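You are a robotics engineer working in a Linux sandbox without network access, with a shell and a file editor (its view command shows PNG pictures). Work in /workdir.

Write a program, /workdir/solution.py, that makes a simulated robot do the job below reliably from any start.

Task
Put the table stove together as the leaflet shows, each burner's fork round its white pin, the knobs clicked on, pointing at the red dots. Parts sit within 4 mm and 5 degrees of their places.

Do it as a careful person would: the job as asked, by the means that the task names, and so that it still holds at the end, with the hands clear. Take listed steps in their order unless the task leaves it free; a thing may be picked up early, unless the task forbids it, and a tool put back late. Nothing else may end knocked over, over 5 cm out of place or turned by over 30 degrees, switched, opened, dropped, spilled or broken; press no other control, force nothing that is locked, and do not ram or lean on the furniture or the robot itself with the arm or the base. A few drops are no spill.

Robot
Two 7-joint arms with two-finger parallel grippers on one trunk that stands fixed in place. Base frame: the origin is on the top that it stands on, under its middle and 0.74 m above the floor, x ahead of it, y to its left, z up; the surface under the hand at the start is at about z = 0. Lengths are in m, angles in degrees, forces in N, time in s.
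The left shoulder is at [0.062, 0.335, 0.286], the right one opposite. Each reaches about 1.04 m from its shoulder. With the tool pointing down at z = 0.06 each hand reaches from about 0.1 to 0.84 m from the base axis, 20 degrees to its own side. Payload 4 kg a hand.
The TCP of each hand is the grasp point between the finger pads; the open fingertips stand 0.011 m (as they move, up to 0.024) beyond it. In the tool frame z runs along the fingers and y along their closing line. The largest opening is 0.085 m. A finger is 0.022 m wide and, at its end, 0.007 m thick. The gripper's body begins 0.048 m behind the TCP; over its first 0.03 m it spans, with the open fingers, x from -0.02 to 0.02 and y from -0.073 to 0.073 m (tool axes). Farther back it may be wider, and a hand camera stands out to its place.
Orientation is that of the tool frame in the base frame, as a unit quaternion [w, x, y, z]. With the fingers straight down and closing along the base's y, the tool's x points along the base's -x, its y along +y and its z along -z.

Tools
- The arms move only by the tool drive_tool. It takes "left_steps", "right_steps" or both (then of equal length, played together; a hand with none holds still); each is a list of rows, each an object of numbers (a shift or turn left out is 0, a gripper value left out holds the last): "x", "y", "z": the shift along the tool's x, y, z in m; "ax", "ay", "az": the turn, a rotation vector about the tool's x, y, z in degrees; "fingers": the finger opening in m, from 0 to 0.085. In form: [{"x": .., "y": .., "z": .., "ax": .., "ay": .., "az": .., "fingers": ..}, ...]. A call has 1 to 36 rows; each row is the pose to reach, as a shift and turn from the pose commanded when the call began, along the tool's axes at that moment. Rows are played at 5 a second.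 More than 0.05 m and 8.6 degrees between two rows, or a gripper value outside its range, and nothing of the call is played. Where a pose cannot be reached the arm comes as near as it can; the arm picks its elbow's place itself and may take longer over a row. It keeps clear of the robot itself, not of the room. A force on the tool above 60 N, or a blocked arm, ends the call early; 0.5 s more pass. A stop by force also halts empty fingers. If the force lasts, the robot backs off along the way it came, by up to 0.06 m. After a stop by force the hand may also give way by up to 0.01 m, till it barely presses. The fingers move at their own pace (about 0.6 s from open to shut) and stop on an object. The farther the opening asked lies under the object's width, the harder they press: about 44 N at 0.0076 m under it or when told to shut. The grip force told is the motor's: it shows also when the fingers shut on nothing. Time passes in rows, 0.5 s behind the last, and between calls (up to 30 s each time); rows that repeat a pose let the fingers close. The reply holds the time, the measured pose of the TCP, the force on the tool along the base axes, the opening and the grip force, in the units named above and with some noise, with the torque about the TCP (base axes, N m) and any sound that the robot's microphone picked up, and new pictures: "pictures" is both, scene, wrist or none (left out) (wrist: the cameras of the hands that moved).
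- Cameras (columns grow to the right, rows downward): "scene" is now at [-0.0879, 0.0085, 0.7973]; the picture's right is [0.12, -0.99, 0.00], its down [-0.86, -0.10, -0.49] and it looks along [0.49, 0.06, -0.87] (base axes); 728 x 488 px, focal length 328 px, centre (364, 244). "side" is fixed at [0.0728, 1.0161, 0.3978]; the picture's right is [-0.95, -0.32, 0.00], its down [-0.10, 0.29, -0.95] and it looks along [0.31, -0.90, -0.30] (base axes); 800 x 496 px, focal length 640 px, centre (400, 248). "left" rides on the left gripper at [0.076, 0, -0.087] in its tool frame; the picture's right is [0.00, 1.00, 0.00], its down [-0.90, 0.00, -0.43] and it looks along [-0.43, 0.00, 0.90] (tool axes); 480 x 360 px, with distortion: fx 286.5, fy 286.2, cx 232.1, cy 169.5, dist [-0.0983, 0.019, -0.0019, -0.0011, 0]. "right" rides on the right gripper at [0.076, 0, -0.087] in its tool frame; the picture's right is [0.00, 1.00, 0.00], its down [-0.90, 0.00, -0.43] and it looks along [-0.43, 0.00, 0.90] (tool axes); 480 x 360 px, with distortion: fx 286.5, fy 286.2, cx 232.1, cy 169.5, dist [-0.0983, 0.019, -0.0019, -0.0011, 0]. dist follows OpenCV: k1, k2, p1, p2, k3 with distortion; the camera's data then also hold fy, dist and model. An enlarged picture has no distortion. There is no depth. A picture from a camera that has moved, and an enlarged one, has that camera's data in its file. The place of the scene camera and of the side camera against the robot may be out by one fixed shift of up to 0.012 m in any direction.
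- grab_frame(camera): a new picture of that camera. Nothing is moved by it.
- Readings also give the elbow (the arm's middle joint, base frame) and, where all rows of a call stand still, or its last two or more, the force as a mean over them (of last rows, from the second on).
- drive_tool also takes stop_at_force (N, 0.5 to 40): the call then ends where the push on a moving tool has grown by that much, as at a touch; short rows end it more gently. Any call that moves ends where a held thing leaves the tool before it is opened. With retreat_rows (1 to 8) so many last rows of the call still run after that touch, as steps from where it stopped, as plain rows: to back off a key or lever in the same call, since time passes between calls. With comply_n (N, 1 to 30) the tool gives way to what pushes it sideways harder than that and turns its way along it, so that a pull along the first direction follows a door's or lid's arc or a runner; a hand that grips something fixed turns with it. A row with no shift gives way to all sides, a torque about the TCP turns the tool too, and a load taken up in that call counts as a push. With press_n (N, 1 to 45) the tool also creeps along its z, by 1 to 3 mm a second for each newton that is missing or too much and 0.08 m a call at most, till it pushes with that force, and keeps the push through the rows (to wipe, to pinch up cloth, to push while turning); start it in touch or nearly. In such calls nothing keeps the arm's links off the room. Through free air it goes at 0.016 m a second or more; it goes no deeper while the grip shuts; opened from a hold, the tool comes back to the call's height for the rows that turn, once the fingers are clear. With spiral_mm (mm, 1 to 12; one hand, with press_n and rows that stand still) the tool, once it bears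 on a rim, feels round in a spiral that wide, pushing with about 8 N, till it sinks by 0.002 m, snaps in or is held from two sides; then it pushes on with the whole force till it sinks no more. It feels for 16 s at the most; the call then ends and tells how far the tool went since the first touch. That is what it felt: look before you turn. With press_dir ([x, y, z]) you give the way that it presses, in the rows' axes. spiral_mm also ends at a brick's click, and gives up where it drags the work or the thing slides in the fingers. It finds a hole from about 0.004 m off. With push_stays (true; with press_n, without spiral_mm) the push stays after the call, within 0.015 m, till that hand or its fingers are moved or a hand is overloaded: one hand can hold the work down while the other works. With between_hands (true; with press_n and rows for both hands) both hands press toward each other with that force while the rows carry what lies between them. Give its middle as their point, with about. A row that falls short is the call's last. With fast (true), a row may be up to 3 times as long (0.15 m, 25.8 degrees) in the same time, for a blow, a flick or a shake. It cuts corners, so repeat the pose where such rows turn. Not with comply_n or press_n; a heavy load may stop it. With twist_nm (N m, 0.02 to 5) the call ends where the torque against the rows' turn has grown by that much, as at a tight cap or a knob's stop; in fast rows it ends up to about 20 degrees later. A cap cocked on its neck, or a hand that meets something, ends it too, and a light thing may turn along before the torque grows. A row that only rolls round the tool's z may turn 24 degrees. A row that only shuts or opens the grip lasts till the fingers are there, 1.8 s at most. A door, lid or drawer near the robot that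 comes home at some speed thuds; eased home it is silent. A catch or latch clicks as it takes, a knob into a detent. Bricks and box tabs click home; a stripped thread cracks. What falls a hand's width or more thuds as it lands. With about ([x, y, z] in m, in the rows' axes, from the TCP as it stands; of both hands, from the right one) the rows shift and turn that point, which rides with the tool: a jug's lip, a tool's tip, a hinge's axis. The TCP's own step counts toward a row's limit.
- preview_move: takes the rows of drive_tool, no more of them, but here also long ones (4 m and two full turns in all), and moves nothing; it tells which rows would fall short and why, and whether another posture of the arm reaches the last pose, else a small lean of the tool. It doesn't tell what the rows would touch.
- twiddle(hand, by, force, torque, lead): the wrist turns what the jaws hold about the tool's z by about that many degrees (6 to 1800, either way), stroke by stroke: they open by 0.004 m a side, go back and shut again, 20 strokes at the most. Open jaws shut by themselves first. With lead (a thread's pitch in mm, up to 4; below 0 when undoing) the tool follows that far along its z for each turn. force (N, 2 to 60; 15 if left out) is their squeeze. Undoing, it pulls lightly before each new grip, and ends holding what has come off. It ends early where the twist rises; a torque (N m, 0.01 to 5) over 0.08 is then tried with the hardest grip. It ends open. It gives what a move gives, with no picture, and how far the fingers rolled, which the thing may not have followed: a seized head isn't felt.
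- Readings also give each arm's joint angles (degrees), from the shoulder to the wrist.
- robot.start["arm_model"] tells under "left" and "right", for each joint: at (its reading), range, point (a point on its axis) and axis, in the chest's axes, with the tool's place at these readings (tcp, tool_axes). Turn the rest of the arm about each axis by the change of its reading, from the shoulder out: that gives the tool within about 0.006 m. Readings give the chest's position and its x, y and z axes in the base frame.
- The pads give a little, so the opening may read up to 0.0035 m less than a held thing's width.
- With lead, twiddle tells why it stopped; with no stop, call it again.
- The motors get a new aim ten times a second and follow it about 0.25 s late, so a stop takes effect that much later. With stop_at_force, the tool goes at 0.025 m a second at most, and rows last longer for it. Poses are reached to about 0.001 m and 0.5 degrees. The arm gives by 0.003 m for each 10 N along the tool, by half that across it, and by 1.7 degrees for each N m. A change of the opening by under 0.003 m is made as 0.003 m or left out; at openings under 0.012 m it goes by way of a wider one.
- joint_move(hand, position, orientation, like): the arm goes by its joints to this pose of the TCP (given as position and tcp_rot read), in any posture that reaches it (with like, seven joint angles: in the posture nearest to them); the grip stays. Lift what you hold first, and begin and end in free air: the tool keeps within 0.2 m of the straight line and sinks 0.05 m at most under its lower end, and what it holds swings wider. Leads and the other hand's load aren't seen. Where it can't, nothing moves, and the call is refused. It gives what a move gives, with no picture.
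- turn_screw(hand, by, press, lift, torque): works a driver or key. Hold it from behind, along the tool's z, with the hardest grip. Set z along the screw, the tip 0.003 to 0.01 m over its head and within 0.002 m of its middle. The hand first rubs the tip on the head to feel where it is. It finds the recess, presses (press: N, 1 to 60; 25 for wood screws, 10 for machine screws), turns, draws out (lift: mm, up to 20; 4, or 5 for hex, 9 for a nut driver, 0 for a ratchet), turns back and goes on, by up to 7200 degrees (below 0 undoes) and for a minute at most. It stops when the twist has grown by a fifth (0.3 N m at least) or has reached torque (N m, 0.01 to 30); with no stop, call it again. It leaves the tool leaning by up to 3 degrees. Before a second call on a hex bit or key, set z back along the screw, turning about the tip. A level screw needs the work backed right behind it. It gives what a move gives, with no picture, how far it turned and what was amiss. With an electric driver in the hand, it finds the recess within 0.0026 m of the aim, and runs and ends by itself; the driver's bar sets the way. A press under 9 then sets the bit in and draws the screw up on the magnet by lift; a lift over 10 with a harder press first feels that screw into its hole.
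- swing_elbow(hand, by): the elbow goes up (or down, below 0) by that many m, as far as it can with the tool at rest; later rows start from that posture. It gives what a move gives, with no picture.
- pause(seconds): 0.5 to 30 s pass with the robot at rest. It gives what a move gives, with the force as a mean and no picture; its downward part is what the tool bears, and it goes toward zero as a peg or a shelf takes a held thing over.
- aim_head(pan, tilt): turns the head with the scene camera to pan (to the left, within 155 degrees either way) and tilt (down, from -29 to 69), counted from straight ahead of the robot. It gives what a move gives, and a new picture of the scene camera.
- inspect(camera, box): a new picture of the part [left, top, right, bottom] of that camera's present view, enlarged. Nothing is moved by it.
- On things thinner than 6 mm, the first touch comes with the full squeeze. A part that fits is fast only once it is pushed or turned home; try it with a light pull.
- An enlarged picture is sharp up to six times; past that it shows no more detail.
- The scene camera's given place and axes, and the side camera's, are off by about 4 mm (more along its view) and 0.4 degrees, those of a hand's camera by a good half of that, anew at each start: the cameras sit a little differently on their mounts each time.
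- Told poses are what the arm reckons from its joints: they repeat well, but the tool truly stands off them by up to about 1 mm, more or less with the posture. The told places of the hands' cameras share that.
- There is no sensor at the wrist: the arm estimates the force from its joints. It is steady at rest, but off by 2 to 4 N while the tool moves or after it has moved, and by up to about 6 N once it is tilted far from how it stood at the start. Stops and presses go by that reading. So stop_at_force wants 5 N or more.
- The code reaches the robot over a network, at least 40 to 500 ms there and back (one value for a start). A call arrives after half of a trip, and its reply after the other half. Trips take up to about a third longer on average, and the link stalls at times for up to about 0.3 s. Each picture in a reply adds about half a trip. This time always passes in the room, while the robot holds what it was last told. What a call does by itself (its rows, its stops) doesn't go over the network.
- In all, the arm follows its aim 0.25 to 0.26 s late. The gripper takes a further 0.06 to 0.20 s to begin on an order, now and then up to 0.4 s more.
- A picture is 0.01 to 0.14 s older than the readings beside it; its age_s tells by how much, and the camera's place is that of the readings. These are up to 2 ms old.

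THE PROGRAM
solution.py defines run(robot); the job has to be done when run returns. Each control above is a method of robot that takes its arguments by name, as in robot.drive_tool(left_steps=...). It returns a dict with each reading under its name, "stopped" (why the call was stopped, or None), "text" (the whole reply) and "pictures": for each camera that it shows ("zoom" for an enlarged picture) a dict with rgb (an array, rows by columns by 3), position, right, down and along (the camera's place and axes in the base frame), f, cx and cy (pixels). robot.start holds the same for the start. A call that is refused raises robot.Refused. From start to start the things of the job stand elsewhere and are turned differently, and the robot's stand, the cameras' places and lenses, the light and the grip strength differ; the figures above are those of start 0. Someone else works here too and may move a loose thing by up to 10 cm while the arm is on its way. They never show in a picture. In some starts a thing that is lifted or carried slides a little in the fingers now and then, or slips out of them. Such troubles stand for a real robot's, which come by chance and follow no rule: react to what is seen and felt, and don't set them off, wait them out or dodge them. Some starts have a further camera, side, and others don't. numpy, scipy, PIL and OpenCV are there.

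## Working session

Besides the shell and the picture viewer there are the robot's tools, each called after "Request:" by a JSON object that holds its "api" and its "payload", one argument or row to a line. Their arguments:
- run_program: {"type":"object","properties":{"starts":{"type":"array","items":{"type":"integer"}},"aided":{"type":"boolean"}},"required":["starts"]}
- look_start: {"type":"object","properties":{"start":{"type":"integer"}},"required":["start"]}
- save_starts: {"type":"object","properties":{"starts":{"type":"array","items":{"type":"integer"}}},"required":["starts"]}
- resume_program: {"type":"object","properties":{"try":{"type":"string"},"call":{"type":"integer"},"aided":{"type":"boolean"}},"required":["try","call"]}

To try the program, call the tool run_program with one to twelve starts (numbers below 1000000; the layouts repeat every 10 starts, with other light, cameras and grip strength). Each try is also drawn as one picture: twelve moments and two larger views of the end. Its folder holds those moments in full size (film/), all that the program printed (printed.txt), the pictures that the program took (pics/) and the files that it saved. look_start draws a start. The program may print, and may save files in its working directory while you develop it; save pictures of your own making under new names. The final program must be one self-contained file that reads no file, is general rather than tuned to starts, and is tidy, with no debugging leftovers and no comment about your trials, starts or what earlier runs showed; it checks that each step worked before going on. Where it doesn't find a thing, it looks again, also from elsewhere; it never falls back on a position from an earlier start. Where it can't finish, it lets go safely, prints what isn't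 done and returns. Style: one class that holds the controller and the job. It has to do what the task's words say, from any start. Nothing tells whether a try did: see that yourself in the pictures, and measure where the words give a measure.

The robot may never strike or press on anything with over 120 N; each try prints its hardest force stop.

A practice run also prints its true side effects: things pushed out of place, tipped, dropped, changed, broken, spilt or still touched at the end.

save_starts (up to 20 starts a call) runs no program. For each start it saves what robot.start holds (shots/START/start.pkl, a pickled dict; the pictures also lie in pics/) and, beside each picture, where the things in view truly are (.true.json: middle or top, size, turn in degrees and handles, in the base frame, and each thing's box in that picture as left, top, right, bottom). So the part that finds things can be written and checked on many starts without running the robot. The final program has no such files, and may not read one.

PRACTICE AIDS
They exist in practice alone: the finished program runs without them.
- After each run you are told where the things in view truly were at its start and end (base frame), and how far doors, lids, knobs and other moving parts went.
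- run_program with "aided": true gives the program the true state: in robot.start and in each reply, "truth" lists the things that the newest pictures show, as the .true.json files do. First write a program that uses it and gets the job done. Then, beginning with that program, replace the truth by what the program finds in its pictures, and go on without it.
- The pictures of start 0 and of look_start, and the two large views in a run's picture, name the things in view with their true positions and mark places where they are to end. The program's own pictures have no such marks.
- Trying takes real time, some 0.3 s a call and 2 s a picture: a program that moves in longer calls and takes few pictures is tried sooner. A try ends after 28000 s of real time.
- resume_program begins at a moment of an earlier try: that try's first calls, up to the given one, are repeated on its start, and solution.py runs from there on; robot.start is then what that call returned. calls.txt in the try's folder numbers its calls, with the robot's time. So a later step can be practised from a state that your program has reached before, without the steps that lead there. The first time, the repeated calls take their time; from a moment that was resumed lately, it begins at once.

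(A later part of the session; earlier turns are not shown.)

```bash
cd /workdir; cat src/c_ctl.py
```

```text
class StoveAssembly:
    """Drives the two arms and does the job."""

    def __init__(self, robot):
        self.robot = robot
        self.state = dict(robot.start)
        self.aim = {hand: self.tool(hand) for hand in HANDS}
        self.mount = {hand: np.eye(4) for hand in HANDS}
        self.stove = None
        self.parts = []
        self.held = None
        self.table = None
        self.lens = {}
        self.failed = []
        self.heard = ''
        self.room = [thing(shape('headroom', [block(700, 0, 550, 1500, 0, 265)], 999.), np.eye(4))]

    # ------------------------------------------------------------ readings

    def call(self, control, **arguments):
        reply = getattr(self.robot, control)(**arguments)
        self.state.update(reply)
        self.heard += ' '.join(line for line in reply['text'].splitlines() if line.startswith('heard'))
        return reply

    def tool(self, hand):
        w, x, y, z = self.state[hand + '_tcp_rot']
        pose = shift(*np.multiply(self.state[hand + '_position'], 1000))
        pose[:3, :3] = Rotation.from_quat([x, y, z, w]).as_matrix()
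        return pose

    def joints(self, hand):
        return JOINT_SIGNS[hand] * self.state[hand + '_joint angles']

    def opening(self, hand):
        return float(np.clip(1000 * self.state[hand + '_grip_width'], 0, WIDE_OPEN))

    def obstacles(self, hand, without=None):
        """All that this hand has to keep clear of. The other arm counts as parked once the stove is known."""
        other = HANDS[hand == 'left']
        arm = links(other, self.joints(other) if self.stove is None else PARKED[other])
        fixed = [thing(TRUNK, np.eye(4))] + [thing(COLUMN, shift(*SHOULDER[side][:2, 3])) for side in HANDS]
        loose = [part for part in self.parts if part is not without and not (self.held and part is self.held.part)]
        return self.room + [self.stove] * bool(self.stove) + fixed + loose + [thing(kind, pose) for kind, pose in zip(LINKS, arm)]

    # ------------------------------------------------------------ moving

    def route(self, hand, start, goal):
        """Postures to pass, such that moving the joints evenly from one to the next touches nothing; or none."""
        balls, obstacles = hand_balls(self.opening(hand)), self.obstacles(hand)
        if self.held and self.held.hand == hand:
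            points = moved(self.held.pose, self.held.part.kind.points[::4])
            balls = np.vstack([balls, np.c_[points, 2 + abs(points[:, X]) / 4]])  # it may pivot in the fingers
        ends = np.array([start, goal])
        end_points, end_gaps = links(hand, ends)[2][:, :3, 3], clearance(hand, ends, balls, obstacles)

        @functools.cache
        def margin(a, b):
            """The least gap on a leg. What is close by at the route's ends may be so near them, too."""
            postures = np.linspace(a, b, int(way_length(a, b) / 8) + 3)
            away = length(links(hand, postures)[2][:, None, :3, 3] - end_points)
            excused = (np.minimum(end_gaps, .6 * end_gaps) - 2 + .15 * np.maximum(away - 60, 0)[..., None]).min(1)
            gaps = clearance(hand, postures, balls, obstacles)
            return gaps[gaps < excused].min(initial=np.inf)

        ups, downs = ([()] + [(tuple(joints),) for joints in raised(hand, end)] for end in ends)
        ways = [(tuple(start), *up, *down, tuple(goal)) for up in ups for down in downs]
        ways.sort(key=lambda way: sum(way_length(a, b) + 30 for a, b in zip(way, way[1:])))
        for needed, way in itertools.product((18, 8), ways):
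            legs = list(zip(way, way[1:]))
            if all(margin(*leg) > needed for leg in legs):
                return [joints for leg in legs for joints in even_steps(hand, *leg)]
        return []

    def travel(self, hand, goal):
        """Takes the tool to a pose through free air. Tells whether it got there."""
        other, goal = HANDS[hand == 'left'], joints_for(hand, goal)
        if self.stove is not None and not self.park(other):
            return False
        way = self.route(hand, self.joints(hand), goal)
        if not way and abs(self.joints(hand)[2]) > 15:
            self.call('swing_elbow', hand=hand, by=.3)
            way = self.route(hand, self.joints(hand), goal)
        if not way and not self.parked(hand):
            back, on = self.route(hand, self.joints(hand), PARKED[hand]), self.route(hand, PARKED[hand], goal)
            way = back and on and back + on
        for joints in way:
            pose = links(hand, joints)[2]
            x, y, z, w = Rotation.from_matrix(pose[:3, :3]).as_quat().tolist()
            try:
                reply = self.call('joint_move', hand=hand, position=(pose[:3, 3] / 1000).tolist(),
                                  orientation=[w, x, y, z], like=(JOINT_SIGNS[hand] * joints).tolist())
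            except self.robot.Refused:
                return False
            if not self.arrived(hand, pose, reply):
                return False
        return bool(way)

    def arrived(self, hand, goal, reply):
        """Takes note of how a move ended. A part that slips out interrupts whatever is being done."""
        self.aim[hand] = self.tool(hand) if reply['stopped'] else goal
        if self.held and self.held.hand == hand and (self.opening(hand) < 1.5 or 'left the tool' in str(reply['stopped'])):
            raise InterruptedError('the part has left the fingers')
        return not reply['stopped'] and alike(goal, self.tool(hand), 4, 2)

    def parked(self, hand):
        return length((self.tool(hand) - links(hand, PARKED[hand])[2])[:3, 3]) < 20

    def park(self, hand):
        return self.parked(hand) or self.travel(hand, links(hand, PARKED[hand])[2])

    def slide(self, hand, goal, **options):
        """Moves the tool along a straight line. Tells whether it got there."""
        twist = twist_of(inv(self.aim[hand]) @ goal)
        count = int(max(length(twist[:3]) / 25, length(twist[3:]) / 6)) + 1
        rows = [dict(zip(('x', 'y', 'z', 'ax', 'ay', 'az'), (twist * ([.001] * 3 + [1] * 3) * (i + 1) / count).tolist()))
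                for i in range(count)]
        return self.arrived(hand, goal, self.call('drive_tool', **{hand + '_steps': rows}, **options))

    def feel(self, hand, goal, slack):
        """Slides toward a pose until the tool meets something. Tells whether it came within `slack` of it."""
        cramped = joints_for(hand, goal)[3] > 135  # the force reading wavers when the arm is folded up
        return self.slide(hand, goal, stop_at_force=17 if cramped else 8) or length((goal - self.tool(hand))[:3, 3]) < slack

    def fingers(self, hand, opening):
        self.call('drive_tool', **{hand + '_steps': [{'fingers': opening / 1000}]})

    # ------------------------------------------------------------ looking

    def picture(self, hand, tiles):
        """The hand camera's whole view without distortion, pieced together from enlarged tiles."""
        whole = self.robot.start['pictures'][hand]
        size = np.array(whole['rgb'].shape[1::-1])
        pieces = []
        for corner in itertools.product(range(tiles), repeat=2):
            box = np.clip([size * corner // tiles - 12, size * np.add(corner, 1) // tiles + 12], 0, size)
            pieces.append(self.robot.inspect(camera=hand, box=box.ravel().tolist())['pictures']['zoom'])
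        if tiles == 1:
            return pieces[0]
        joined = dict(pieces[0], **{key: whole[key] * tiles for key in ('f', 'cx', 'cy')})
        total, weight = 0, 1e-6
        for piece in pieces:
            scale = joined['f'] / piece['f']
            place = np.c_[scale * np.eye(2), [joined[key] - .5 - scale * (piece[key] - .5) for key in ('cx', 'cy')]]
            inside = np.pad(np.ones(np.subtract(piece['rgb'].shape[:2], 2), np.uint8), 1)
            fade = cv2.warpAffine(cv2.distanceTransform(inside, cv2.DIST_C, 3), place, size * tiles)[..., None]
            total, weight = total + fade * cv2.warpAffine(piece['rgb'], place, size * tiles), weight + fade
        joined['rgb'] = (total / weight).round().astype(np.uint8)
        return joined

    def look(self, hand, tiles=1):
        """A view of the hand's camera, with the hand itself blanked out."""
        view, tool = view_of(self.picture(hand, tiles), self.mount[hand]), self.tool(hand)
        for side in (1, -1):
            *rows, knuckle = finger_sections(self.opening(hand), side)
            rows.append(np.vstack([knuckle + (3, 0, 3, 2), (0, 0, -72, 27)]))
            for pair in zip(rows, rows[1:]):
                balls = np.vstack(pair)
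                blank_out(view, np.c_[moved(tool, balls[:, :3]), balls[:, 3]])
        return view

    def screens(self, without=None):
        """The things that may hide a part from the hands' cameras."""
        things = [other for other in self.obstacles('left', without)
                  if other.kind not in LINKS and other.kind.name not in ('headroom', 'walls', 'table')]
        return things + ([thing(self.held.part.kind, self.tool(self.held.hand) @ self.held.pose)] if self.held else [])

    def survey(self):
        """Finds table, stove and leaflet with the head's camera."""
        if not all([self.park(hand) for hand in HANDS]) and not all(self.park(hand) for hand in HANDS):
            raise RuntimeError('the arms cannot be moved out of the view')
        views = []
        for pans in ((20, -20), (0,), (45, -45)):
            views += [view_of(self.call('aim_head', pan=pan, tilt=60)['pictures']['scene'], np.eye(4)) for pan in pans]
            self.table = find_table(views)
            if self.table is None:
                continue
            corners = moved(self.table.pose, np.array([(*self.table.kind.half * signs, 0) for signs in itertools.product((1, -1), repeat=2)]))
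            area = (*corners[:, :2].min(0) + 150, *corners[:, :2].max(0) - 150)
            stoves = [settle(view, STOVE, pose, 8, steps(4, 2)) for view in views for pose in candidates(view, STOVE, area, 0, 4)]
            stove = max(stoves, key=lambda found: found.evidence, default=None)
            if stove is None or stove.share < .55:
                continue
            leaflet = max((find_leaflet(view, self.table, [stove]) for view in views), key=lambda found: found.evidence)
            if leaflet.share > .6:
                break
        else:
            raise RuntimeError('the table with stove and leaflet is not in sight')
        deep, wide = self.table.kind.half
        walls = [block(deep + 490, 0, 500, 2000, 0, 2000)] + [block(0, side * (wide + 595), 2000, 500, 0, 2000)
                                                              for side in (1, -1) if side * self.table.pose[1, 3] + wide > 620]
        self.stove = stove
        self.room = [leaflet, self.table, thing(shape('walls', walls, 999.), self.table.pose),
                     thing(shape('headroom', [block(0, 0, deep, wide, 0, TABLE_LEAD)], 999.), self.table.pose)]

    def vantages(self, hand, targets, span):
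        """Free tool poses from which the hand's camera looks at one of the targets, with postures and costs."""
        if hand not in self.lens:
            lens = self.lens[hand] = self.look(hand)
            lens.pose = inv(self.tool(hand)) @ lens.pose
        index, angle, lean = grid(np.arange(len(targets)), np.arange(0, 360, 30), (-10, 5, 20, 30))
        poses = turn(Z, angle) @ FINGERS_DOWN @ turn(Y, lean)
        focus = (self.lens[hand].pose @ shift(y=-.06 * span, z=span))[:3, 3]
        poses[:, :3, 3] = targets[index] - poses[:, :3, :3] @ focus
        joints = joints_for(hand, poses)
        cost = strain(joints)
        free = np.isfinite(cost)
        free[free] = clearance(hand, joints[free], hand_balls(WIDE_OPEN), self.obstacles(hand)).min(-1) > 25
        return poses[free], joints[free], cost[free]

    def look_from(self, options, tiles):
        """The view from the cheapest of these options (cost, hand, tool pose) that the arm gets to, or None."""
        for _, hand, tool in sorted(options, key=lambda option: option[0])[:5]:
            if self.travel(hand, tool):
                self.open_to(hand, WIDE_OPEN)
                return self.look(hand, tiles)
        return None

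    def look_at(self, point, earlier, span=290):
        """A slanting view of a point from another side than the earlier ones, or None."""
        options = []
        for hand in HANDS:
            tools, joints, cost = self.vantages(hand, point + np.array([(0, 0, 0), (0, 0, 25)]), span)
            rays = unit((tools @ self.lens[hand].pose)[:, :3, 3] - point)
            cost += self.effort(hand, joints) + 2 * tools[:, Z, X] + self.parked(hand)
            for view in earlier:
                cost += 6 * np.exp(6 * (rays @ unit(view.pose[:3, 3] - point) - 1))
            for other in self.screens():
                local = inv(other.pose)
                cost += 4 * pierced(other.kind.prisms, moved(local, point + 40 * rays), rays @ local[:3, :3].T, 0, span - 40)
            options += zip(cost, itertools.repeat(hand), tools)
        return self.look_from(options, 2)

    def look_round(self, point, earlier=()):
        """The earlier views and up to three more of a point."""
        views = list(earlier)
        for _ in range(3):
            views += filter(None, [self.look_at(point, views)])
        return views

    def calibrate(self, hand):
        """Finds how the hand's camera truly sits, and where the stove is, from views all round the stove."""
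        views, poses = [], []
        for roll, span, aside in ((-115, 250, -70), (-40, 340, 30), (40, 230, -60), (115, 270, 70),
                                  (0, 300, 0), (-140, 330, 0), (140, 330, 0), (-80, 300, 0)):
            tools, joints, cost = self.vantages(hand, moved(self.stove.pose, np.c_[aside + steps(30, 30), (-20, 0, -20), [70] * 3]), span)
            view = self.look_from(zip(cost + abs(joints[:, 6] - roll) / 20 + 2 * tools[:, Z, X], itertools.repeat(hand), tools), 1)
            if view is not None:
                found = settle(view, STOVE, self.stove.pose, 20, steps(2, 1))
                found = refined([view], STOVE, found.pose, (4, 4, 4, .5, .5, 1), (4, 2, 1.2, 1))
                if found.share > .55:
                    views.append(view)
                    poses.append(found.pose)
            if len(views) < 4:
                continue
            start = level(poses[0] @ pose_of(np.mean([twist_of(inv(poses[0]) @ pose) for pose in poses], 0)))
            stove, mount, corrected = adjust(views, STOVE, lambda x: (start @ pose_of(x[:6]), pose_of(x[6:])),
                                             (4, 4, .3, 0, 0, 1, 3, 3, 4, .25, .25, .2), (6, 4, 2, 1.2, 1))
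            if sighting(corrected, STOVE, stove).share > .55:
                self.stove.pose, self.mount[hand] = stove, self.mount[hand] @ mount
                return
        raise RuntimeError(f'the {hand} camera does not find the stove')

    def table_cells(self, pitch, margin, stove_too=False):
        """Points of the table top, at least `margin` from its edge and from the fixed things on it."""
        x, y = grid(*[steps(half - margin - pitch / 2, pitch) for half in self.table.kind.half])
        cells = moved(self.table.pose, np.c_[x, y, 0 * x])
        for other in self.screens():
            if other.kind not in PARTS and not (stove_too and other is self.stove):
                cells = cells[distance(other.kind.prisms, moved(inv(other.pose), cells)) > margin]
        return cells

    def loose(self, kind=None):
        """The known parts, or those of one kind, that are neither fitted nor in a hand."""
        return [part for part in self.parts
                if part.station is None and kind in (None, part.kind) and not (self.held and part is self.held.part)]

    def missing(self):
        """The kinds of which fewer are known than the stove needs."""
        return [kind for kind in PARTS
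                if sum(part.kind is kind for part in self.parts) < sum(needed is kind for needed, _ in LEAFLET_ORDER)]

    def take_stock(self, view):
        """Brings the list of the parts that stand on the table up to date with a view."""
        fixed = [other for other in self.screens() if other not in filter(standing, self.loose())]
        doubted = []
        for part in filter(standing, self.loose()):
            points = moved(part.pose, part.kind.points[::5])
            if in_sight(view, points, self.screens(part)).mean() > .75 and pixel_size(view, points).max() < 1.3:
                found = recognise(view, part.kind, part.pose, 6, self.screens(part))
                if found is None:
                    doubted.append(part)
                elif found.pixel < 1.3 * part.pixel or apart(found.pose, part.pose) > 3:
                    vars(part).update(vars(found), serial=part.serial)
        cells = self.table_cells(20, 0)
        cells = cells[in_sight(view, cells, fixed) & (pixel_size(view, cells) < 1.3)]
        if not len(cells) or not (doubted or self.missing()):
            return
        area = (*cells[:, :2].min(0), *cells[:, :2].max(0))
        for found in parts_in(view, PARTS, area, fixed):
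            if found.pixel > 1.3 or length(cells - found.pose[:3, 3]).min() > 40:
                continue
            rivals = [part for part in self.loose() if overlap(part, found)]
            if any(part not in doubted and (part in fixed or part.kind is found.kind or part.evidence > found.evidence)
                   for part in rivals):
                continue
            self.parts = [part for part in self.parts if part not in rivals]
            if found.kind not in self.missing():
                old = min(filter(standing, self.loose(found.kind)), default=None,
                          key=lambda part: (part not in doubted, apart(part.pose, found.pose)))
                if old is None or (old not in doubted and found.share < min(old.share, .8)):
                    continue
                self.parts.remove(old)
            self.parts.append(found)

    def search(self, wanted, near=None, looks=12):
        """Looks the table over, where it has been seen least, until none of the wanted kinds is missing."""
        cells = self.table_cells(30, 10)
        unseen = np.ones(len(cells)) if near is None else .03 + np.exp(-(length(cells - near[:3, 3]) / 200) ** 2)
        lookouts = {}
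        for hand in HANDS:
            tools, joints, cost = self.vantages(hand, self.table_cells(110, 0), 400)
            lens, points = self.lens[hand], moved(inv(tools), cells)
            covered = (lookup(cv2.erode(lens.free, np.ones((25, 25))), pixels(lens, points)) > 0) & (pixel_size(lens, points) < 2)
            lookouts[hand] = tools, joints, covered, 1 / (4 + cost)
        for _ in range(looks):
            if not any(kind in wanted for kind in self.missing()):
                return True
            gains = {hand: covered @ unseen * worth / (1 + self.effort(hand, joints))
                     for hand, (_, joints, covered, worth) in lookouts.items()}
            hand = max(HANDS, key=lambda hand: gains[hand].max(initial=0))
            (tools, joints, covered, worth), best = lookouts[hand], gains[hand].argmax()
            worth[way_length(joints, joints[best]) < 120] *= .2
            if self.travel(hand, tools[best]):
                self.open_to(hand, WIDE_OPEN)
                view = self.look(hand, 2)
                self.take_stock(view)
                unseen[covered[best]] *= np.where(in_sight(view, cells[covered[best]], self.screens()), .04, .6)
        return not any(kind in wanted for kind in self.missing())

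    def open_to(self, hand, opening):
        if abs(self.opening(hand) - opening) > 3:
            self.fingers(hand, opening)

    # ------------------------------------------------------------ planning

    def effort(self, hand, joints):
        """What it costs to get this hand from where it is to the postures."""
        return way_length(joints, self.joints(hand)) / 1500 + .3 * (not self.parked(HANDS[hand == 'left']))

    def rate(self, hand, part, tools, lead, opening, from_here=False):
        """What it costs to grip or release the part with the tool at these poses; infinite where it cannot be."""
        flat = tools.reshape(-1, 4, 4)
        joints = joints_for(hand, np.stack([flat, flat @ shift(z=-20), shift(z=lead + SPARE) @ flat, flat @ HOVER], 1))
        cost = strain(joints).max(1) + (self.effort(hand, joints[:, 3]) if from_here else 0)
        cost[np.ptp(joints[..., 4], axis=1) > 50] = np.inf
        for side, pose in self.failed:
            cost += 3 * (side == hand) * (length((flat - pose)[:, :3].reshape(-1, 12) * np.tile((60, 60, 60, 1), 3)) < 55)
        able = np.isfinite(cost)
        obstacles = [other for other in self.obstacles(hand, part) if other.kind.name != 'headroom']
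        near = np.array([other.kind in PARTS or other.kind is STOVE or other.kind.name == 'table' for other in obstacles])
        gaps = clearance(hand, joints[able], hand_balls(opening), obstacles).min(1) - np.where(near, .8, 8)
        cost[able] += np.where(gaps < 0, np.inf, 2 * np.clip(1 - gaps / 10, 0, 1) ** 2).sum(1)
        return cost.reshape(tools.shape[:-2])

    def seat(self, kind, station):
        return self.stove.pose @ shift(STATIONS[station]) @ shift(*kind.seat)

    def free_spots(self, part):
        """Poses on the table at which the part may be set down and is easily taken up again."""
        cells = self.table_cells(35, part.kind.radius + 25)
        away = np.minimum(*[length(cells[:, :2] - SHOULDER[hand][:2, 3]) for hand in HANDS])
        cells = cells[(cells[:, X] > 130) & (away > 210) & (away < 680)]
        room = np.full(len(cells), 60.)
        for other in self.loose():
            if other is not part:
                reach = length(other.kind.points[:, :2]).max() + length(part.kind.points[:, :2]).max()
                room = np.minimum(room, length(cells[:, :2] - other.pose[:2, 3]) - reach)
        return shift(*cells[room > 15].T)

    def plan(self, part, station):
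        """The best way to grip the part: for its seat, for a spot where it can be gripped anew, or to put it aside."""
        kind, ways = part.kind, same_ways(part.kind)[:, None]
        grips, awkward = grips_for(kind)
        picks = {hand: self.rate(hand, part, part.pose @ ways @ grips, TABLE_LEAD, kind.opening, True) + awkward for hand in HANDS}
        plans = []

        def offer(hand, grips, cost, width=kind.width, opening=kind.opening, station=None, spot=None):
            plans.append(SimpleNamespace(cost=cost.min(), hand=hand, grip=grips.reshape(-1, 4, 4)[cost.argmin()],
                                         width=width, opening=opening, station=station, spot=spot))

        def best():
            return min(plans, key=lambda plan: plan.cost)

        if station is None:
            for hand in HANDS:
                offer(hand, ways @ grips, picks[hand])
            return best()
        puts = {hand: self.rate(hand, part, self.seat(kind, station) @ ways @ grips, kind.lead, kind.opening).min(0) for hand in HANDS}
        for hand in HANDS:
            offer(hand, ways @ grips, picks[hand] + puts[hand], station=station)
        if best().cost > RELAY_COST + 2.5:
            spots = self.free_spots(part)
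            spots = spots[np.argsort(apart(spots, part.pose) + apart(spots, self.seat(kind, station))
                                     + 2 * np.maximum(*[abs(apart(spots, SHOULDER[hand]) - 470) for hand in HANDS]))[:40]]
            spots = (spots[:, None] @ turn(Z, np.arange(0, 360 / max(kind.fold, 1), 30 if kind.fold else 360))).reshape(-1, 1, 1, 4, 4)

            def at_spots(hand, cost):
                few = np.argsort(cost)[:4]
                return few, self.rate(hand, part, spots @ ways[::1 if kind.fold else 2] @ grips[few], TABLE_LEAD, kind.opening).min(1) + cost[few]

            onward = np.min([at_spots(hand, puts[hand] + awkward)[1].min(1, initial=np.inf) for hand in HANDS], 0)
            for hand in HANDS if len(spots) else ():
                few, cost = at_spots(hand, picks[hand].min(0))
                cost = cost + onward[:, None] + RELAY_COST
                spot, grip = np.unravel_index(cost.argmin(), cost.shape)
                offer(hand, ways[picks[hand][:, few[grip]].argmin()] @ grips[few[grip]], cost.min(), spot=spots[spot, 0, 0])
        if best().cost > (RIGHTING_COST if tilt_of(part.pose) > 10 else 12):
            grips, awkward = righting_grips(kind, part.pose)
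            width, opening = kind.waist[3], kind.waist[3] + 14
            for hand in HANDS if len(grips) else ():
                cost = self.rate(hand, part, part.pose @ grips, TABLE_LEAD, opening, True)
                offer(hand, grips, cost + awkward + RIGHTING_COST, width, opening)
        return best()
```

```bash
cd /workdir; head -c 28000 src/d_job.py
```

```text
    # ------------------------------------------------------------ picking

    def pick(self, part, station):
        """Takes the part up, measuring it on the way. Tells whether it is in the hand."""
        plan, measured = self.plan(part, station), False
        for _ in range(4):
            if not np.isfinite(plan.cost):
                return False
            hand, tool = plan.hand, part.pose @ plan.grip
            if measured and alike(self.tool(hand), tool @ HOVER, 25, 12):
                break
            self.open_to(hand, plan.opening)
            if not self.travel(hand, tool @ HOVER):
                self.failed.append((hand, tool))
                return False
            view = self.look(hand)
            self.take_stock(view)
            if part not in self.parts:
                return False
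            measured = self.measure(part, 4, view)
            if not measured and length((tool - part.pose @ plan.grip)[:3, 3]) < 25:
                self.failed.append((hand, tool))
                self.lose(part, False)
                return False
            plan = self.plan(part, station)
        else:
            return False
        self.open_to(hand, plan.opening)
        closing_in = (self.slide(hand, tool @ shift(z=-40)) and self.measure(part, 2, self.look(hand))
                      and alike(tool, part.pose @ plan.grip, 7, 7))
        tool = part.pose @ plan.grip if closing_in else tool
        if closing_in and self.slide(hand, tool @ shift(z=-22)) and self.feel(hand, tool, 1.5):
            self.fingers(hand, 0)
            if abs(self.opening(hand) - plan.width) < (3.2 if plan.width < 20 else 4.5):
                self.held = SimpleNamespace(part=part, pose=inv(plan.grip), settled=inv(plan.grip), **vars(plan))
                self.find_in_hand(self.look(hand))
                self.slide(hand, shift(z=TABLE_LEAD + 10) @ tool)
                return True
            self.fingers(hand, plan.opening)
        self.slide(hand, tool @ HOVER)
        if closing_in:
            self.failed.append((hand, tool))
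            self.lose(part, True)
        return False

    def measure(self, part, reach, view):
        """Takes a loose part's pose from a fresh view. Tells whether it may still be about where it was thought."""
        found = recognise(view, part.kind, part.pose, reach, self.screens(part))
        if found is not None:
            vars(part).update(vars(found), serial=part.serial)
        return found is not None or not standing(part)

    def find_in_hand(self, view):
        """Measures how the held part sits between the fingers, where it may have slid or pivoted. Tells whether it could."""
        held, kind, tool = self.held, self.held.part.kind, self.tool(self.held.hand)
        pose, pinch = tool @ held.settled, tool @ shift(z=fingertip(held.width) - 5)
        reaches = 3, 2, 1.2, .8, .6
        unmoved = refined([view], kind, pose, (2, .7, .5, 1.5, 2, 1), reaches, pivot=pinch)
        for reach, pitch, tips, sags in ((5, 1, 0, 4.5), (13.5, 1.5, 55, 9)):
            along, deep = grid(steps(reach, pitch), steps(.6 * reach, pitch))
            slides, twists = (pinch @ shift(along, 0, deep) @ inv(pinch))[:, None], turn(Z, steps(12 * (kind in BURNERS), 2))
            tip, sag = grid(steps(tips, 2.5), steps(sags * (kind is PAN), 1.5))
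            tries = [best_of(view, kind, tipped, (slides @ tipped @ twists).reshape(-1, 4, 4), pitch)
                     for tipped in pinch @ turn(Y, tip) @ turn(X, sag) @ inv(pinch) @ pose]
            found = max((refined([view], kind, start, (3, .7, 2, 2, 3, 1), reaches, pivot=pinch)
                         for _, start in sorted(tries, key=lambda attempt: -attempt[0])[:6]), key=lambda fit: fit.evidence)
            shifted = found.share > unmoved.share + .1
            found = found if shifted else unmoved
            if found.share > .5:
                if kind in BURNERS and held.pose[X, Y] > .3:  # only a fork on the camera's side shows a twist
                    turned = max(found.pose @ turn(Z, steps(20, 1)), key=lambda pose: sighting([view], kind, pose).marked)
                    turned = refined([view], kind, turned, (1, .5, .5, 1, 1, 1), reaches[2:], pivot=pinch)
                    if turned.marked > max(found.marked + .1, .5):
                        found, shifted = turned, True
                held.pose = inv(tool) @ found.pose
                held.settled = held.pose if shifted else held.settled
                return True
        return False

    # ------------------------------------------------------------ placing

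    def find_stove(self, view):
        """Takes the stove's pose from the view, if enough of it shows. A knob is aimed by its ring, too."""
        kind = STOVE_WITH_RINGS if self.held.part.kind is KNOB else STOVE
        screens = [other for other in self.screens() if other is not self.stove]
        _, likeliest = best_of(view, kind, self.stove.pose, shift(*grid(steps(5, .5), steps(5, .5))) @ self.stove.pose, 1, screens)
        found = max((refined([view], kind, start, (1.2, 1.2, 0, 0, 0, .15), (2, 1.2, 1), screens) for start in (self.stove.pose, likeliest)),
                    key=lambda fit: fit.evidence)
        for reach, turns in ((16, steps(6, 1.5)), (100, steps(20, 4))):
            if found.share < .4 and found.count > 60:
                found = settle(view, kind, self.stove.pose, reach, turns, screens)
        if found.share > .5 and found.count > 24:
            change = found.pose @ inv(self.stove.pose)
            self.stove.pose = found.pose
            for part in self.parts:
                if part.station is not None:
                    part.pose = change @ part.pose

    def bring_over(self, places, lead):
        """Carries the held part to above the handiest of these poses. Returns that pose, or None."""
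        held, places = self.held, places.reshape(-1, 4, 4)
        tools = places @ inv(held.pose)
        joints = joints_for(held.hand, tools)
        cost = self.rate(held.hand, held.part, tools, lead, held.opening, True) + apart(tools, self.stove.pose) / 300
        for _ in range(8):
            if not np.isfinite(cost).any():
                break
            best = cost.argmin()
            if self.travel(held.hand, shift(z=lead + SPARE) @ tools[best]):
                return places[best]
            cost[way_length(joints, joints[best]) < 100] = np.inf
        return None

    def can_let_go(self, tool, lead):
        return np.isfinite(self.rate(self.held.hand, self.held.part, tool[None], lead, self.held.opening)[0])

    def lower(self, tool, slack):
        """Lowers the held part until it bears. Tells whether that is less than `slack` above the aim."""
        return self.feel(self.held.hand, shift(z=-4) @ tool, slack + 4)

    def click_on(self, tool):
        """Pushes the held knob down its spindle. Tells whether it was heard to click."""
        hand, self.heard = self.held.hand, ''
        if not self.lower(tool, 9):
            return False
        for force in (28, 38):
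            if 'snap' not in self.heard:
                self.slide(hand, shift(z=-force / 2.3) @ tool, stop_at_force=force)
                self.slide(hand, self.tool(hand))
        return 'snap' in self.heard

    def set_on_stove(self, station):
        """Fits the held part, aiming by where one picture shows both it and the stove. Tells whether it did."""
        held, hand, kind = self.held, self.held.hand, self.held.part.kind
        for _ in range(3):
            place = self.bring_over(self.seat(kind, station) @ same_ways(kind), kind.lead)
            if place is None:
                break
            on_stove = inv(self.stove.pose) @ place
            for _ in range(4):
                view = self.look(hand)
                known = self.find_in_hand(view)
                self.find_stove(view)
                place = self.stove.pose @ on_stove
                tool = place @ inv(held.pose)
                ready = known and self.can_let_go(tool, kind.lead)
                if not ready or alike(self.aim[hand] @ held.pose, shift(z=kind.lead) @ place, 1, 1.2):
                    break
                self.slide(hand, shift(z=kind.lead) @ tool)
            above = self.aim[hand]
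            if ready and (self.click_on(tool) if kind is KNOB else self.lower(tool, 3)):
                self.let_go(place)
                return True
            self.slide(hand, shift(z=SPARE) @ above)
            self.failed.append((hand, tool))
        return False

    def set_on_table(self, places):
        """Sets the held part down at one of these poses. Tells whether it did."""
        held, hand = self.held, self.held.hand
        for _ in range(3):
            place = self.bring_over(places, TABLE_LEAD)
            if place is None:
                break
            planned, view = place @ inv(held.pose), self.look(hand)
            self.find_in_hand(view)
            self.take_stock(view)
            tool = place @ inv(held.pose) if self.can_let_go(place @ inv(held.pose), TABLE_LEAD) else planned
            if self.can_let_go(tool, TABLE_LEAD) and not any(overlap(thing(held.part.kind, place), other) for other in self.loose()):
                if self.slide(hand, shift(z=TABLE_LEAD) @ tool) and self.lower(tool, 15):
                    self.let_go(place)
                    return True
                self.slide(hand, shift(z=TABLE_LEAD + SPARE) @ planned)
            self.failed.append((hand, planned))
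        return False

    def let_go(self, pose):
        """Opens the fingers and draws them back from the part, which is now taken to have this pose."""
        held, self.held = self.held, None
        self.fingers(held.hand, held.opening)
        held.part.pose = pose
        for back in (25, 75):
            self.slide(held.hand, self.aim[held.hand] @ shift(z=-back))

    def let_go_here(self):
        """Lowers the held part onto whatever is under it, and lets go."""
        held, self.held = self.held, None
        self.slide(held.hand, shift(z=-self.tool(held.hand)[Z, 3]) @ self.tool(held.hand), stop_at_force=7)
        self.held = held
        self.let_go(self.tool(held.hand) @ held.pose)

    def put_aside(self):
        """Sets the held part on the table as nearly upright as the arm allows, or else the way it lay."""
        part, line = self.held.part, self.held.pose[Y, :3]
        spots = self.free_spots(part)[:, None] @ turn(Z, np.arange(0, 360, 20))
        slants = [pose_of([(0, 0, 0, *line * slant * side) for side in (1, -1)]) for slant in (0, 20, 35, 48, 57, STEEPEST)]
        for poses in slants + [shift(*-part.pose[:3, 3]) @ part.pose[None]]:
            if self.set_on_table(spots[:, :, None] @ shift(z=-moved(poses, part.kind.points)[..., Z].min(1)) @ poses):
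                break
        else:
            self.let_go_here()
        self.lose(part, not standing(part))

    # ------------------------------------------------------------ finding again

    def lose(self, part, fallen):
        """Forgets where a part is and looks for it anew; a fallen one may lie any way up."""
        self.parts.remove(part)
        if fallen or not self.search([part.kind], part.pose, 5):
            self.find_fallen(part.kind, middle_of(part))

    def find_fallen(self, kind, near):
        """Looks from several sides for a part that may lie any way up, first near a point and then farther off."""
        cells, readings = self.table_cells(25, 30, stove_too=True), []
        for count in itertools.count():
            away = length(cells[:, :2] - near[:2])
            centre = cells[abs(away - away.min() - 70 * bool(count)).argmin()]
            cells = cells[length(cells - centre) > 105]
            on_stove = distance(STOVE.prisms, moved(inv(self.stove.pose), centre[None]))[0] < 10
            views = self.look_round(centre + (0, 0, 80 * on_stove))
            found = fallen_part(views, kind, centre, 115, self.screens(), self.table)
            if found:
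                found = fallen_part(self.look_round(middle_of(found), views), kind, middle_of(found), 15, self.screens(), self.table)
            readings += filter(None, [found])
            if (found and found.share > .6) or (readings and count >= 4) or not len(cells):
                self.parts += sorted(readings, key=lambda part: part.share)[-1:]
                return

    def at_seat(self, pose, kind, station):
        miss = twist_of(inv(self.seat(kind, station)) @ pose)
        turned = (miss[5] + 180 / kind.fold) % (360 / kind.fold) - 180 / kind.fold if kind.fold else 0
        return length(miss[:2]) < 3.8 and abs(miss[2]) < 2.8 and tilt_of(pose) < 5 and abs(turned) < (8 if kind in BURNERS else 5)

    def sits_right(self, part, views):
        """Whether the views bear out that a fitted part is at its seat, as far as it shows."""
        kind = part.kind
        found = refined(views, kind, part.pose, (2, 2, 1, 1, 1, 2 * bool(kind.fold)), (2.5, 1.5, 1, .7), self.screens(part))
        if found.count <= 20 * len(views):
            return True
        coloured = kind not in CAPS + FLAME_RINGS or sum(colour_fits(view, kind, found.pose) for view in views) >= len(views) / 2
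        return found.share > .4 and coloured and self.at_seat(found.pose, kind, part.station)

    def review(self):
        """Checks the fitted parts from the top down, and looks for those that are not at their seats."""
        for station, x in enumerate(STATIONS):
            parts = sorted((part for part in self.parts if part.station == station), key=lambda part: -PARTS.index(part.kind))
            views = self.look_round((self.stove.pose @ shift(x, -45, 90))[:3, 3]) if parts else []
            for part in parts:
                if not self.sits_right(part, views) and not self.sits_right(part, self.look_round(middle_of(part))):
                    self.lose(part, True)

    # ------------------------------------------------------------ the job

    def fitted(self, kind, station):
        return any(part.kind is kind and part.station == station for part in self.parts)

    def on_top_of(self, kind, station):
        """The fitted parts that follow this kind in the same pile, the topmost first."""
        pile = [part for part in self.parts if part.station == station and part.kind.seat[Y] == kind.seat[Y]]
        return sorted((part for part in pile if PARTS.index(part.kind) > PARTS.index(kind)), key=lambda part: -PARTS.index(part.kind))

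    def blocker(self, part, station):
        """The part that has to be lifted away before this one can be, or None."""
        movable = [other for other in self.parts if other is not part and (
            other.station is None or (other.kind not in (PAN, KNOB) and not self.on_top_of(other.kind, other.station)))]
        for other in movable:
            if not standing(part) and lies_under(part, other):
                return other
        if np.isfinite(self.plan(part, station).cost):
            return None
        everything, self.parts = self.parts, [part]
        hopeless = not np.isfinite(self.plan(part, station).cost)
        self.parts = everything
        gaps = [distance(other.kind.prisms, moved(inv(other.pose), middle_of(part)[None]))[0] for other in movable]
        if hopeless or min(gaps, default=np.inf) > part.kind.radius + 90:
            raise RuntimeError(f'the {part.kind.name} lies out of reach')
        return movable[np.argmin(gaps)]

    def carry(self, part, station):
        """Takes a part to its seat at the station, or at least to a better place on the table."""
        part.station = None
        try:
            if not self.pick(part, station):
                return
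            held = self.held
            if held.station is None:
                if held.spot is None or not self.set_on_table(held.spot @ same_ways(part.kind)):
                    self.put_aside()
                return
            if self.set_on_stove(station):
                part.station = station
                if self.sits_right(part, [self.look(held.hand)]):
                    return
            else:
                self.put_aside()
        except InterruptedError:
            held, self.held = self.held, None
            part.pose = self.tool(held.hand) @ held.pose
            self.slide(held.hand, shift(z=30) @ self.tool(held.hand))
            self.lose(part, True)
            if min(apart(part.pose, self.seat(PAN, side)) for side in (0, 1)) > 220:
                return
        self.review()

    def work_on(self, kind, station):
        """One attempt to bring a part of this kind nearer to its seat."""
        if not self.loose(kind) and not self.search([kind]):
            raise RuntimeError(f'the {kind.name} is not to be found')
        for part in self.loose(kind):
            if self.at_seat(part.pose, kind, station):
                part.station = station
                return
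        for part in self.on_top_of(kind, station):
            return self.carry(part, None)
        part = min(self.loose(kind), key=lambda part: self.plan(part, station).cost)
        for _ in range(5):
            blocker = self.blocker(part, station)
            self.carry(*(blocker, None) if blocker else (part, station))
            if not blocker or part not in self.parts:
                return

    def to_do(self):
        return [step for step in LEAFLET_ORDER if not self.fitted(*step)]

    def run(self):
        try:
            self.survey()
            for hand in HANDS:
                self.calibrate(hand)
            self.search(PARTS)
            attempts = []
            while self.to_do():
                step = self.to_do()[0]
                if attempts.count(step) >= MOST_ATTEMPTS:
                    raise RuntimeError(f'the {step[0].name} could not be fitted')
                attempts.append(step)
                self.work_on(*step)
                if not self.to_do():
                    self.review()
            print('The stove is put together.')
        except (RuntimeError, self.robot.Refused) as trouble:
            print(f'Stopped: {trouble}. Not fitted:', ', '.join(kind.name for kind, _ in self.to_do()))
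        if self.held:
            self.let_go_here()
        for hand in HANDS:
            self.park(hand)


def run(robot):
    StoveAssembly(robot).run()
```

```bash
cd /workdir; cat dev/rf.py; cat tmp/fp.py; cat dev/log.py; cat dev/odd.sh; cat dev/build.sh; ls runs | tail -20; df -h /workdir | tail -1
```

```text
# replays fallen_part calls of runs: rf.py RUNPREFIX kindsubstring
import sys; sys.path.insert(0,'/workdir/dev')
from ov import *
for run in sorted(p.split('/')[-1] for a in sys.argv[2:] for p in glob.glob(f'/workdir/runs/{a}*')):
    looks=[]
    for l in open(f'/workdir/runs/{run}/log.txt'):
        m=re.search(r' look \w+ (\d+)',l)
        if m: looks.append(int(m[1]))
        m=re.search(r'c(\d+) +fallen_part (\d) ([a-z ]+) \[([^\]]*)\] (\d+) -> (.*)',l)
        if not m or not re.search(sys.argv[1],m[3]) or m[5]!='115' or int(m[2])<2: continue
        L=[loadv(run,n) for n in looks[-int(m[2]):]]; S=L[-1][0]; k=KIND[m[3]]; c=np.array(m[4].split(),float)
        T=[t for t in S.d['truth'] or [] if t['name']==k.name]
        near=[t for t in T if length(1000*np.array(t['centre'][:2])-c[:2])<125 and not any(p.kind is k and length(middle_of(p)-1000*np.array(t['centre']))<12 for p in S.parts)]
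        if not near and m[6].startswith('None'): continue
        others=[S.stove]+S.room+S.parts+[thing(TRUNK,np.eye(4))]+[thing(COLUMN,shift(*SHOULDER[h][:2,3])) for h in HANDS]
        t0=time.time(); f=fallen_part([v for _,v in L],k,c,115,others,S.table)
        e=f and near and f"e{length((f.pose@shift(0,5.5*(k in BURNERS),k.high[2]/2))[:3,3]-1000*np.array(near[0]['centre'])):.1f}"
        print(run[-11:],m[1],k.name,'true',near and (near[0]['tilt'],round(near[0]['centre'][2]*1000)),'| now',f and f'T{tilt_of(f.pose):.0f} s{f.share:.2f}',e,'| was',re.sub(r'.*>|n\d+|E.*','',m[6]),f'{time.time()-t0:.0f}s',flush=True)
import sys; sys.path.insert(0,'/workdir/dev')
from ov import *
import core
for run,cs,k,c in (('020_start65',(455,460,465),SUPPORT,None),('020_start63',(153,158,163),PAN,None)):
    L=[at(run,x) for x in cs]; S=L[-1][0]; V=[v for _,v in L]
    l=[l for l in open(f'/workdir/runs/{run}/log.txt') if f'c{cs[-1]} ' in l and 'fallen_part' in l][0]; c=np.array(re.search(r'\[([^\]]*)\]',l)[1].split(),float)
    t=min((t for t in S.d['truth'] if t['name']==k.name),key=lambda t:length(1000*np.array(t['centre'])-c)); P=1000*np.array(t['centre']); print(P,t['yaw'],c)
    others=[S.stove]+S.room+S.parts; U=[unexplained(v,others) for v in V]; B=[S.table,S.stove]+S.parts
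    pl=resting_places(U,k,c,115,B); print(len(pl),length(pl-P).min())
    lk=core.likeness; n=[0]; acc=[0]
    def spy(view,kind,poses,*a):
        r=lk(view,kind,poses,*a); n[0]+=1; acc[0]=acc[0]+r
        if n[0]%3==0:
            s=acc[0]; acc[0]=0; o=np.argsort(-s); e=length((poses@shift(z=k.high[2]/2))[o,:3,3]-P); ok=(e<12)&(abs(tilt_of(poses[o])-t['tilt'])<12)
            print(' stage',len(poses),'top',s[o[0]].round(1),poses[o[0],:3,3],tilt_of(poses[o[0]]).round(),'true rank',ok.argmax(),s[o][ok.argmax()].round(1),ok.sum())
        return r
    core.likeness=spy; R=likely_poses(U,k,pl); core.likeness=lk
    for p in R[:16:2]:
        f=refined(U,k,p,(3,3,3,6,6,6),(4,2.5,1.5,1),others); pts=moved(f.pose,k.points); print('  ',desc(f),f.count,min(distance(b.kind.prisms,moved(inv(b.pose),pts)).min() for b in B).round(1))




def run(robot):
    import pickle, time, functools, traceback
    np.set_printoptions(precision=1, suppress=True, linewidth=200)
    log = open('log.txt', 'w', buffering=1); T0 = time.time(); N = dict(pic=0, call=0, depth=0)
    G = globals(); C = StoveAssembly
    def yaw(T): return np.degrees(np.arctan2(T[1, 0], T[0, 0]))
    def d(o):
        if isinstance(o, np.ndarray) and o.shape == (4, 4): return f"<{o[0,3]:.1f} {o[1,3]:.1f} {o[2,3]:.1f} y{yaw(o):.1f} t{min(tilt_of(o),180-tilt_of(o)):.1f}>"
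        if isinstance(o, np.ndarray): return f'array{o.shape}'
        if isinstance(o, SimpleNamespace):
            if hasattr(o, 'prisms'): return o.name
            if hasattr(o, 'kind'): return f"{o.kind.name}{d(o.pose)}" + (f"s{o.share:.2f}n{o.count}" if hasattr(o, 'share') else '')
            if hasattr(o, 'grip'): return f"plan {o.hand} c{o.cost:.1f} lean{np.degrees(np.arctan2(o.grip[2,0],-o.grip[2,2])):.0f} w{o.width:.0f} st{o.station} spot{d(o.spot)}"
            return 'view' if hasattr(o, 'rgb') else 'ns'
        if isinstance(o, (list, tuple)): return '[' + ','.join(d(x) for x in o[:16]) + ']'
        if isinstance(o, float): return f'{o:.1f}'
        return str(o)[:60]
    def say(*a): print(f"{time.time()-T0:4.0f} c{N['call']} " + ' ' * N['depth'] + ' '.join(map(str, a)), file=log)
    G['say'], G['d'] = say, d
    class R:
        Refused = robot.Refused; start = robot.start
        def __getattr__(s, n):
            def f(**k):
                N['call'] += 1
                try: r = getattr(robot, n)(**k)
                except robot.Refused as e: N['call'] -= 1; say('REFUSED', n, e); raise
                if n in ('drive_tool', 'joint_move'):
                    ex = [l[:150] for l in r['text'].split('\n') if l and not l.startswith(('left_', 'right_', 'chest', 'head pan', 't:', 'left joints', 'right joints', 'truth')) and 'changed by as much' not in l]
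                    if ex: say('!!', n, ex)
                N['truth'] = r.get('truth', N.get('truth'))
                return r
            return f
    def wrap(name, extra=None, pre=False):
        if not hasattr(C, name): return
        f = getattr(C, name)
        def g(s, *a, **k):
            if pre: say('>', name, *map(d, a))
            N['depth'] += 1; N['last'] = None
            try: r = f(s, *a, **k)
            finally: N['depth'] -= 1
            say(name, *map(d, a), k or '', '->', d(r), extra(s, a) if extra else '')
            return r
        setattr(C, name, g)
    sight = G['sighting']
    def sg(*a, **k): N['last'] = r = sight(*a, **k); return r
    G['sighting'] = sg
    last = lambda s, a: d(N['last'])
    def moved_to(s, a):
        e = twist_of(inv(a[1]) @ s.tool(a[0])); return f"err{(s.tool(a[0]) - a[1])[:3,3]} {length(e[3:]):.1f} q{s.joints(a[0]).round().astype(int)} F{s.state[a[0]+'_contact_force']} w{s.opening(a[0]):.1f}"
    look = C.look
    def lk(s, hand, *a):
        pic = s.picture
        def keep(*b): N['p'] = pic(*b); return N['p']
        s.picture = keep; v = look(s, hand, *a); del s.picture; N['pic'] += 1
        pickle.dump(dict(pic=N['p'], hand=hand, tool=s.tool(hand), w=s.opening(hand), mount=s.mount[hand], stove=s.stove and s.stove.pose,
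                         parts=[(p.kind.name, p.pose, p.station) for p in s.parts], room=[(o.kind.name, o.pose) for o in s.room],
                         held=s.held and (s.held.part.kind.name, s.held.pose, s.parts.index(s.held.part)), truth=N.get('truth')), open(f"v{N['pic']:03d}.pkl", 'wb'))
        say('look', hand, N['pic']); return v
    C.look = lk
    for n in ('travel', 'slide'): wrap(n, moved_to)
    wrap('fingers', lambda s, a: f"w{s.opening(a[0]):.1f}")
    wrap('survey', lambda s, a: d([s.stove] + s.room[:1]) + str(s.table and s.table.kind.half))
    wrap('calibrate', lambda s, a: d(s.stove.pose) + str(twist_of(s.mount[a[0]]).round(2).tolist()))
    wrap('take_stock', lambda s, a: 'missing ' + d(s.missing()))
    wrap('search', lambda s, a: d(s.parts))
    for n in ('measure', 'sits_right', 'find_stove'): wrap(n, last)
    wrap('look_at'); wrap('carry', None, True)
    fp = G['fallen_part']
    def fpl(V, k, c, r, o, t):
        f = fp(V, k, c, r, o, t); say('fallen_part', len(V), k.name, c.round(), r, '->', d(f), f and (f'T{tilt_of(f.pose):.0f}' + G['vs_truth'](k, f.pose))); return f
    G['fallen_part'] = fpl
    fih = C.find_in_hand
    def fh(s, v): N['was'] = s.held.pose; return fih(s, v)
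    C.find_in_hand = fh
    def vs_truth(kind, pose):
        T = [t for t in N.get('truth') or [] if t['name'] == kind.name]
        if not T: return ''
        c = (pose @ shift(0, 5.5 * (kind in BURNERS), kind.high[2] / 2))[:3, 3]
        t = min(T, key=lambda t: length(1000 * np.array(t['centre']) - c)); e = c - 1000 * np.array(t['centre'])
        dy = (yaw(pose) - t['yaw'] + 180 / max(kind.fold, 1)) % (360 / max(kind.fold, 1)) - 180 / max(kind.fold, 1)
        return f" E{e}" + (f"dy{dy:.0f}" if kind.fold else '') + f" tt{t['tilt']}/{tilt_of(pose):.0f}" + (' OFF' if length(e[:2]) > 2.2 or (kind.fold and abs(dy) > 3) else '')
    G['vs_truth'] = vs_truth
    wrap('find_in_hand', lambda s, a: f"s{N['last'].share:.2f} change{(s.held.pose - N['was'])[:3,3]}{twist_of(s.held.pose @ inv(N['was']))[3:]}" + vs_truth(s.held.part.kind, s.tool(s.held.hand) @ s.held.pose))
    for n in ('plan', 'feel', 'click_on', 'pick', 'set_on_stove', 'set_on_table', 'put_aside', 'blocker', 'find_fallen', 'review'): wrap(n)
    wrap('lose', None, True)
    wrap('work_on', None, True)
    if 'experiment' in G: experiment(C, N, say)
    s = C(R())
    try: s.run()
    finally: print('real', round(time.time() - T0), 'pics', N['pic'])
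#!/bin/sh
# usage: odd.sh runprefix   (only the unusual lines)
for r in /workdir/runs/$1*; do echo "== ${r##*/}"; grep -E -e "-> False|lose|fallen_part|put_aside|blocker|REFUSED|Error|!!|jump|OFF" $r/log.txt | grep -v -E "stop_at_force|heard: snap|find_in_hand.*True.*change\[ ?-?[01]\.[0-9]* +-?[01]\.[0-9]* +-?[01]\.[0-9]* ?\]|^ *[0-9]+ c[0-9]+ +lose " | sed -E 's/ view//; s/ +/ /g; s/^ ?[0-9]+ //; s/(measure [a-z]+) .* -> /\1 -> /; s/(pick|plan) ([a-z ]+)<[^>]*>[^ ]*/\1 \2/' | cut -c1-${2:-170}; done
#!/bin/sh
# usage: build.sh [tail]
cd /workdir; cat src/*.py > tmp/core.py
if [ -n "$1" ]; then cat tmp/core.py "$@" > solution.py; else cp tmp/core.py solution.py; fi
python3 -m py_compile solution.py
017_start36
017_start40
017_start44
018_start20
018_start22
018_start36
018_start37
018_start38
018_start39
019_start50
019_start51
019_start52
019_start53
019_start54
020_start60
020_start61
020_start62
020_start63
020_start64
020_start65
/dev/vda        252G  9.8G   72G  12% /
```

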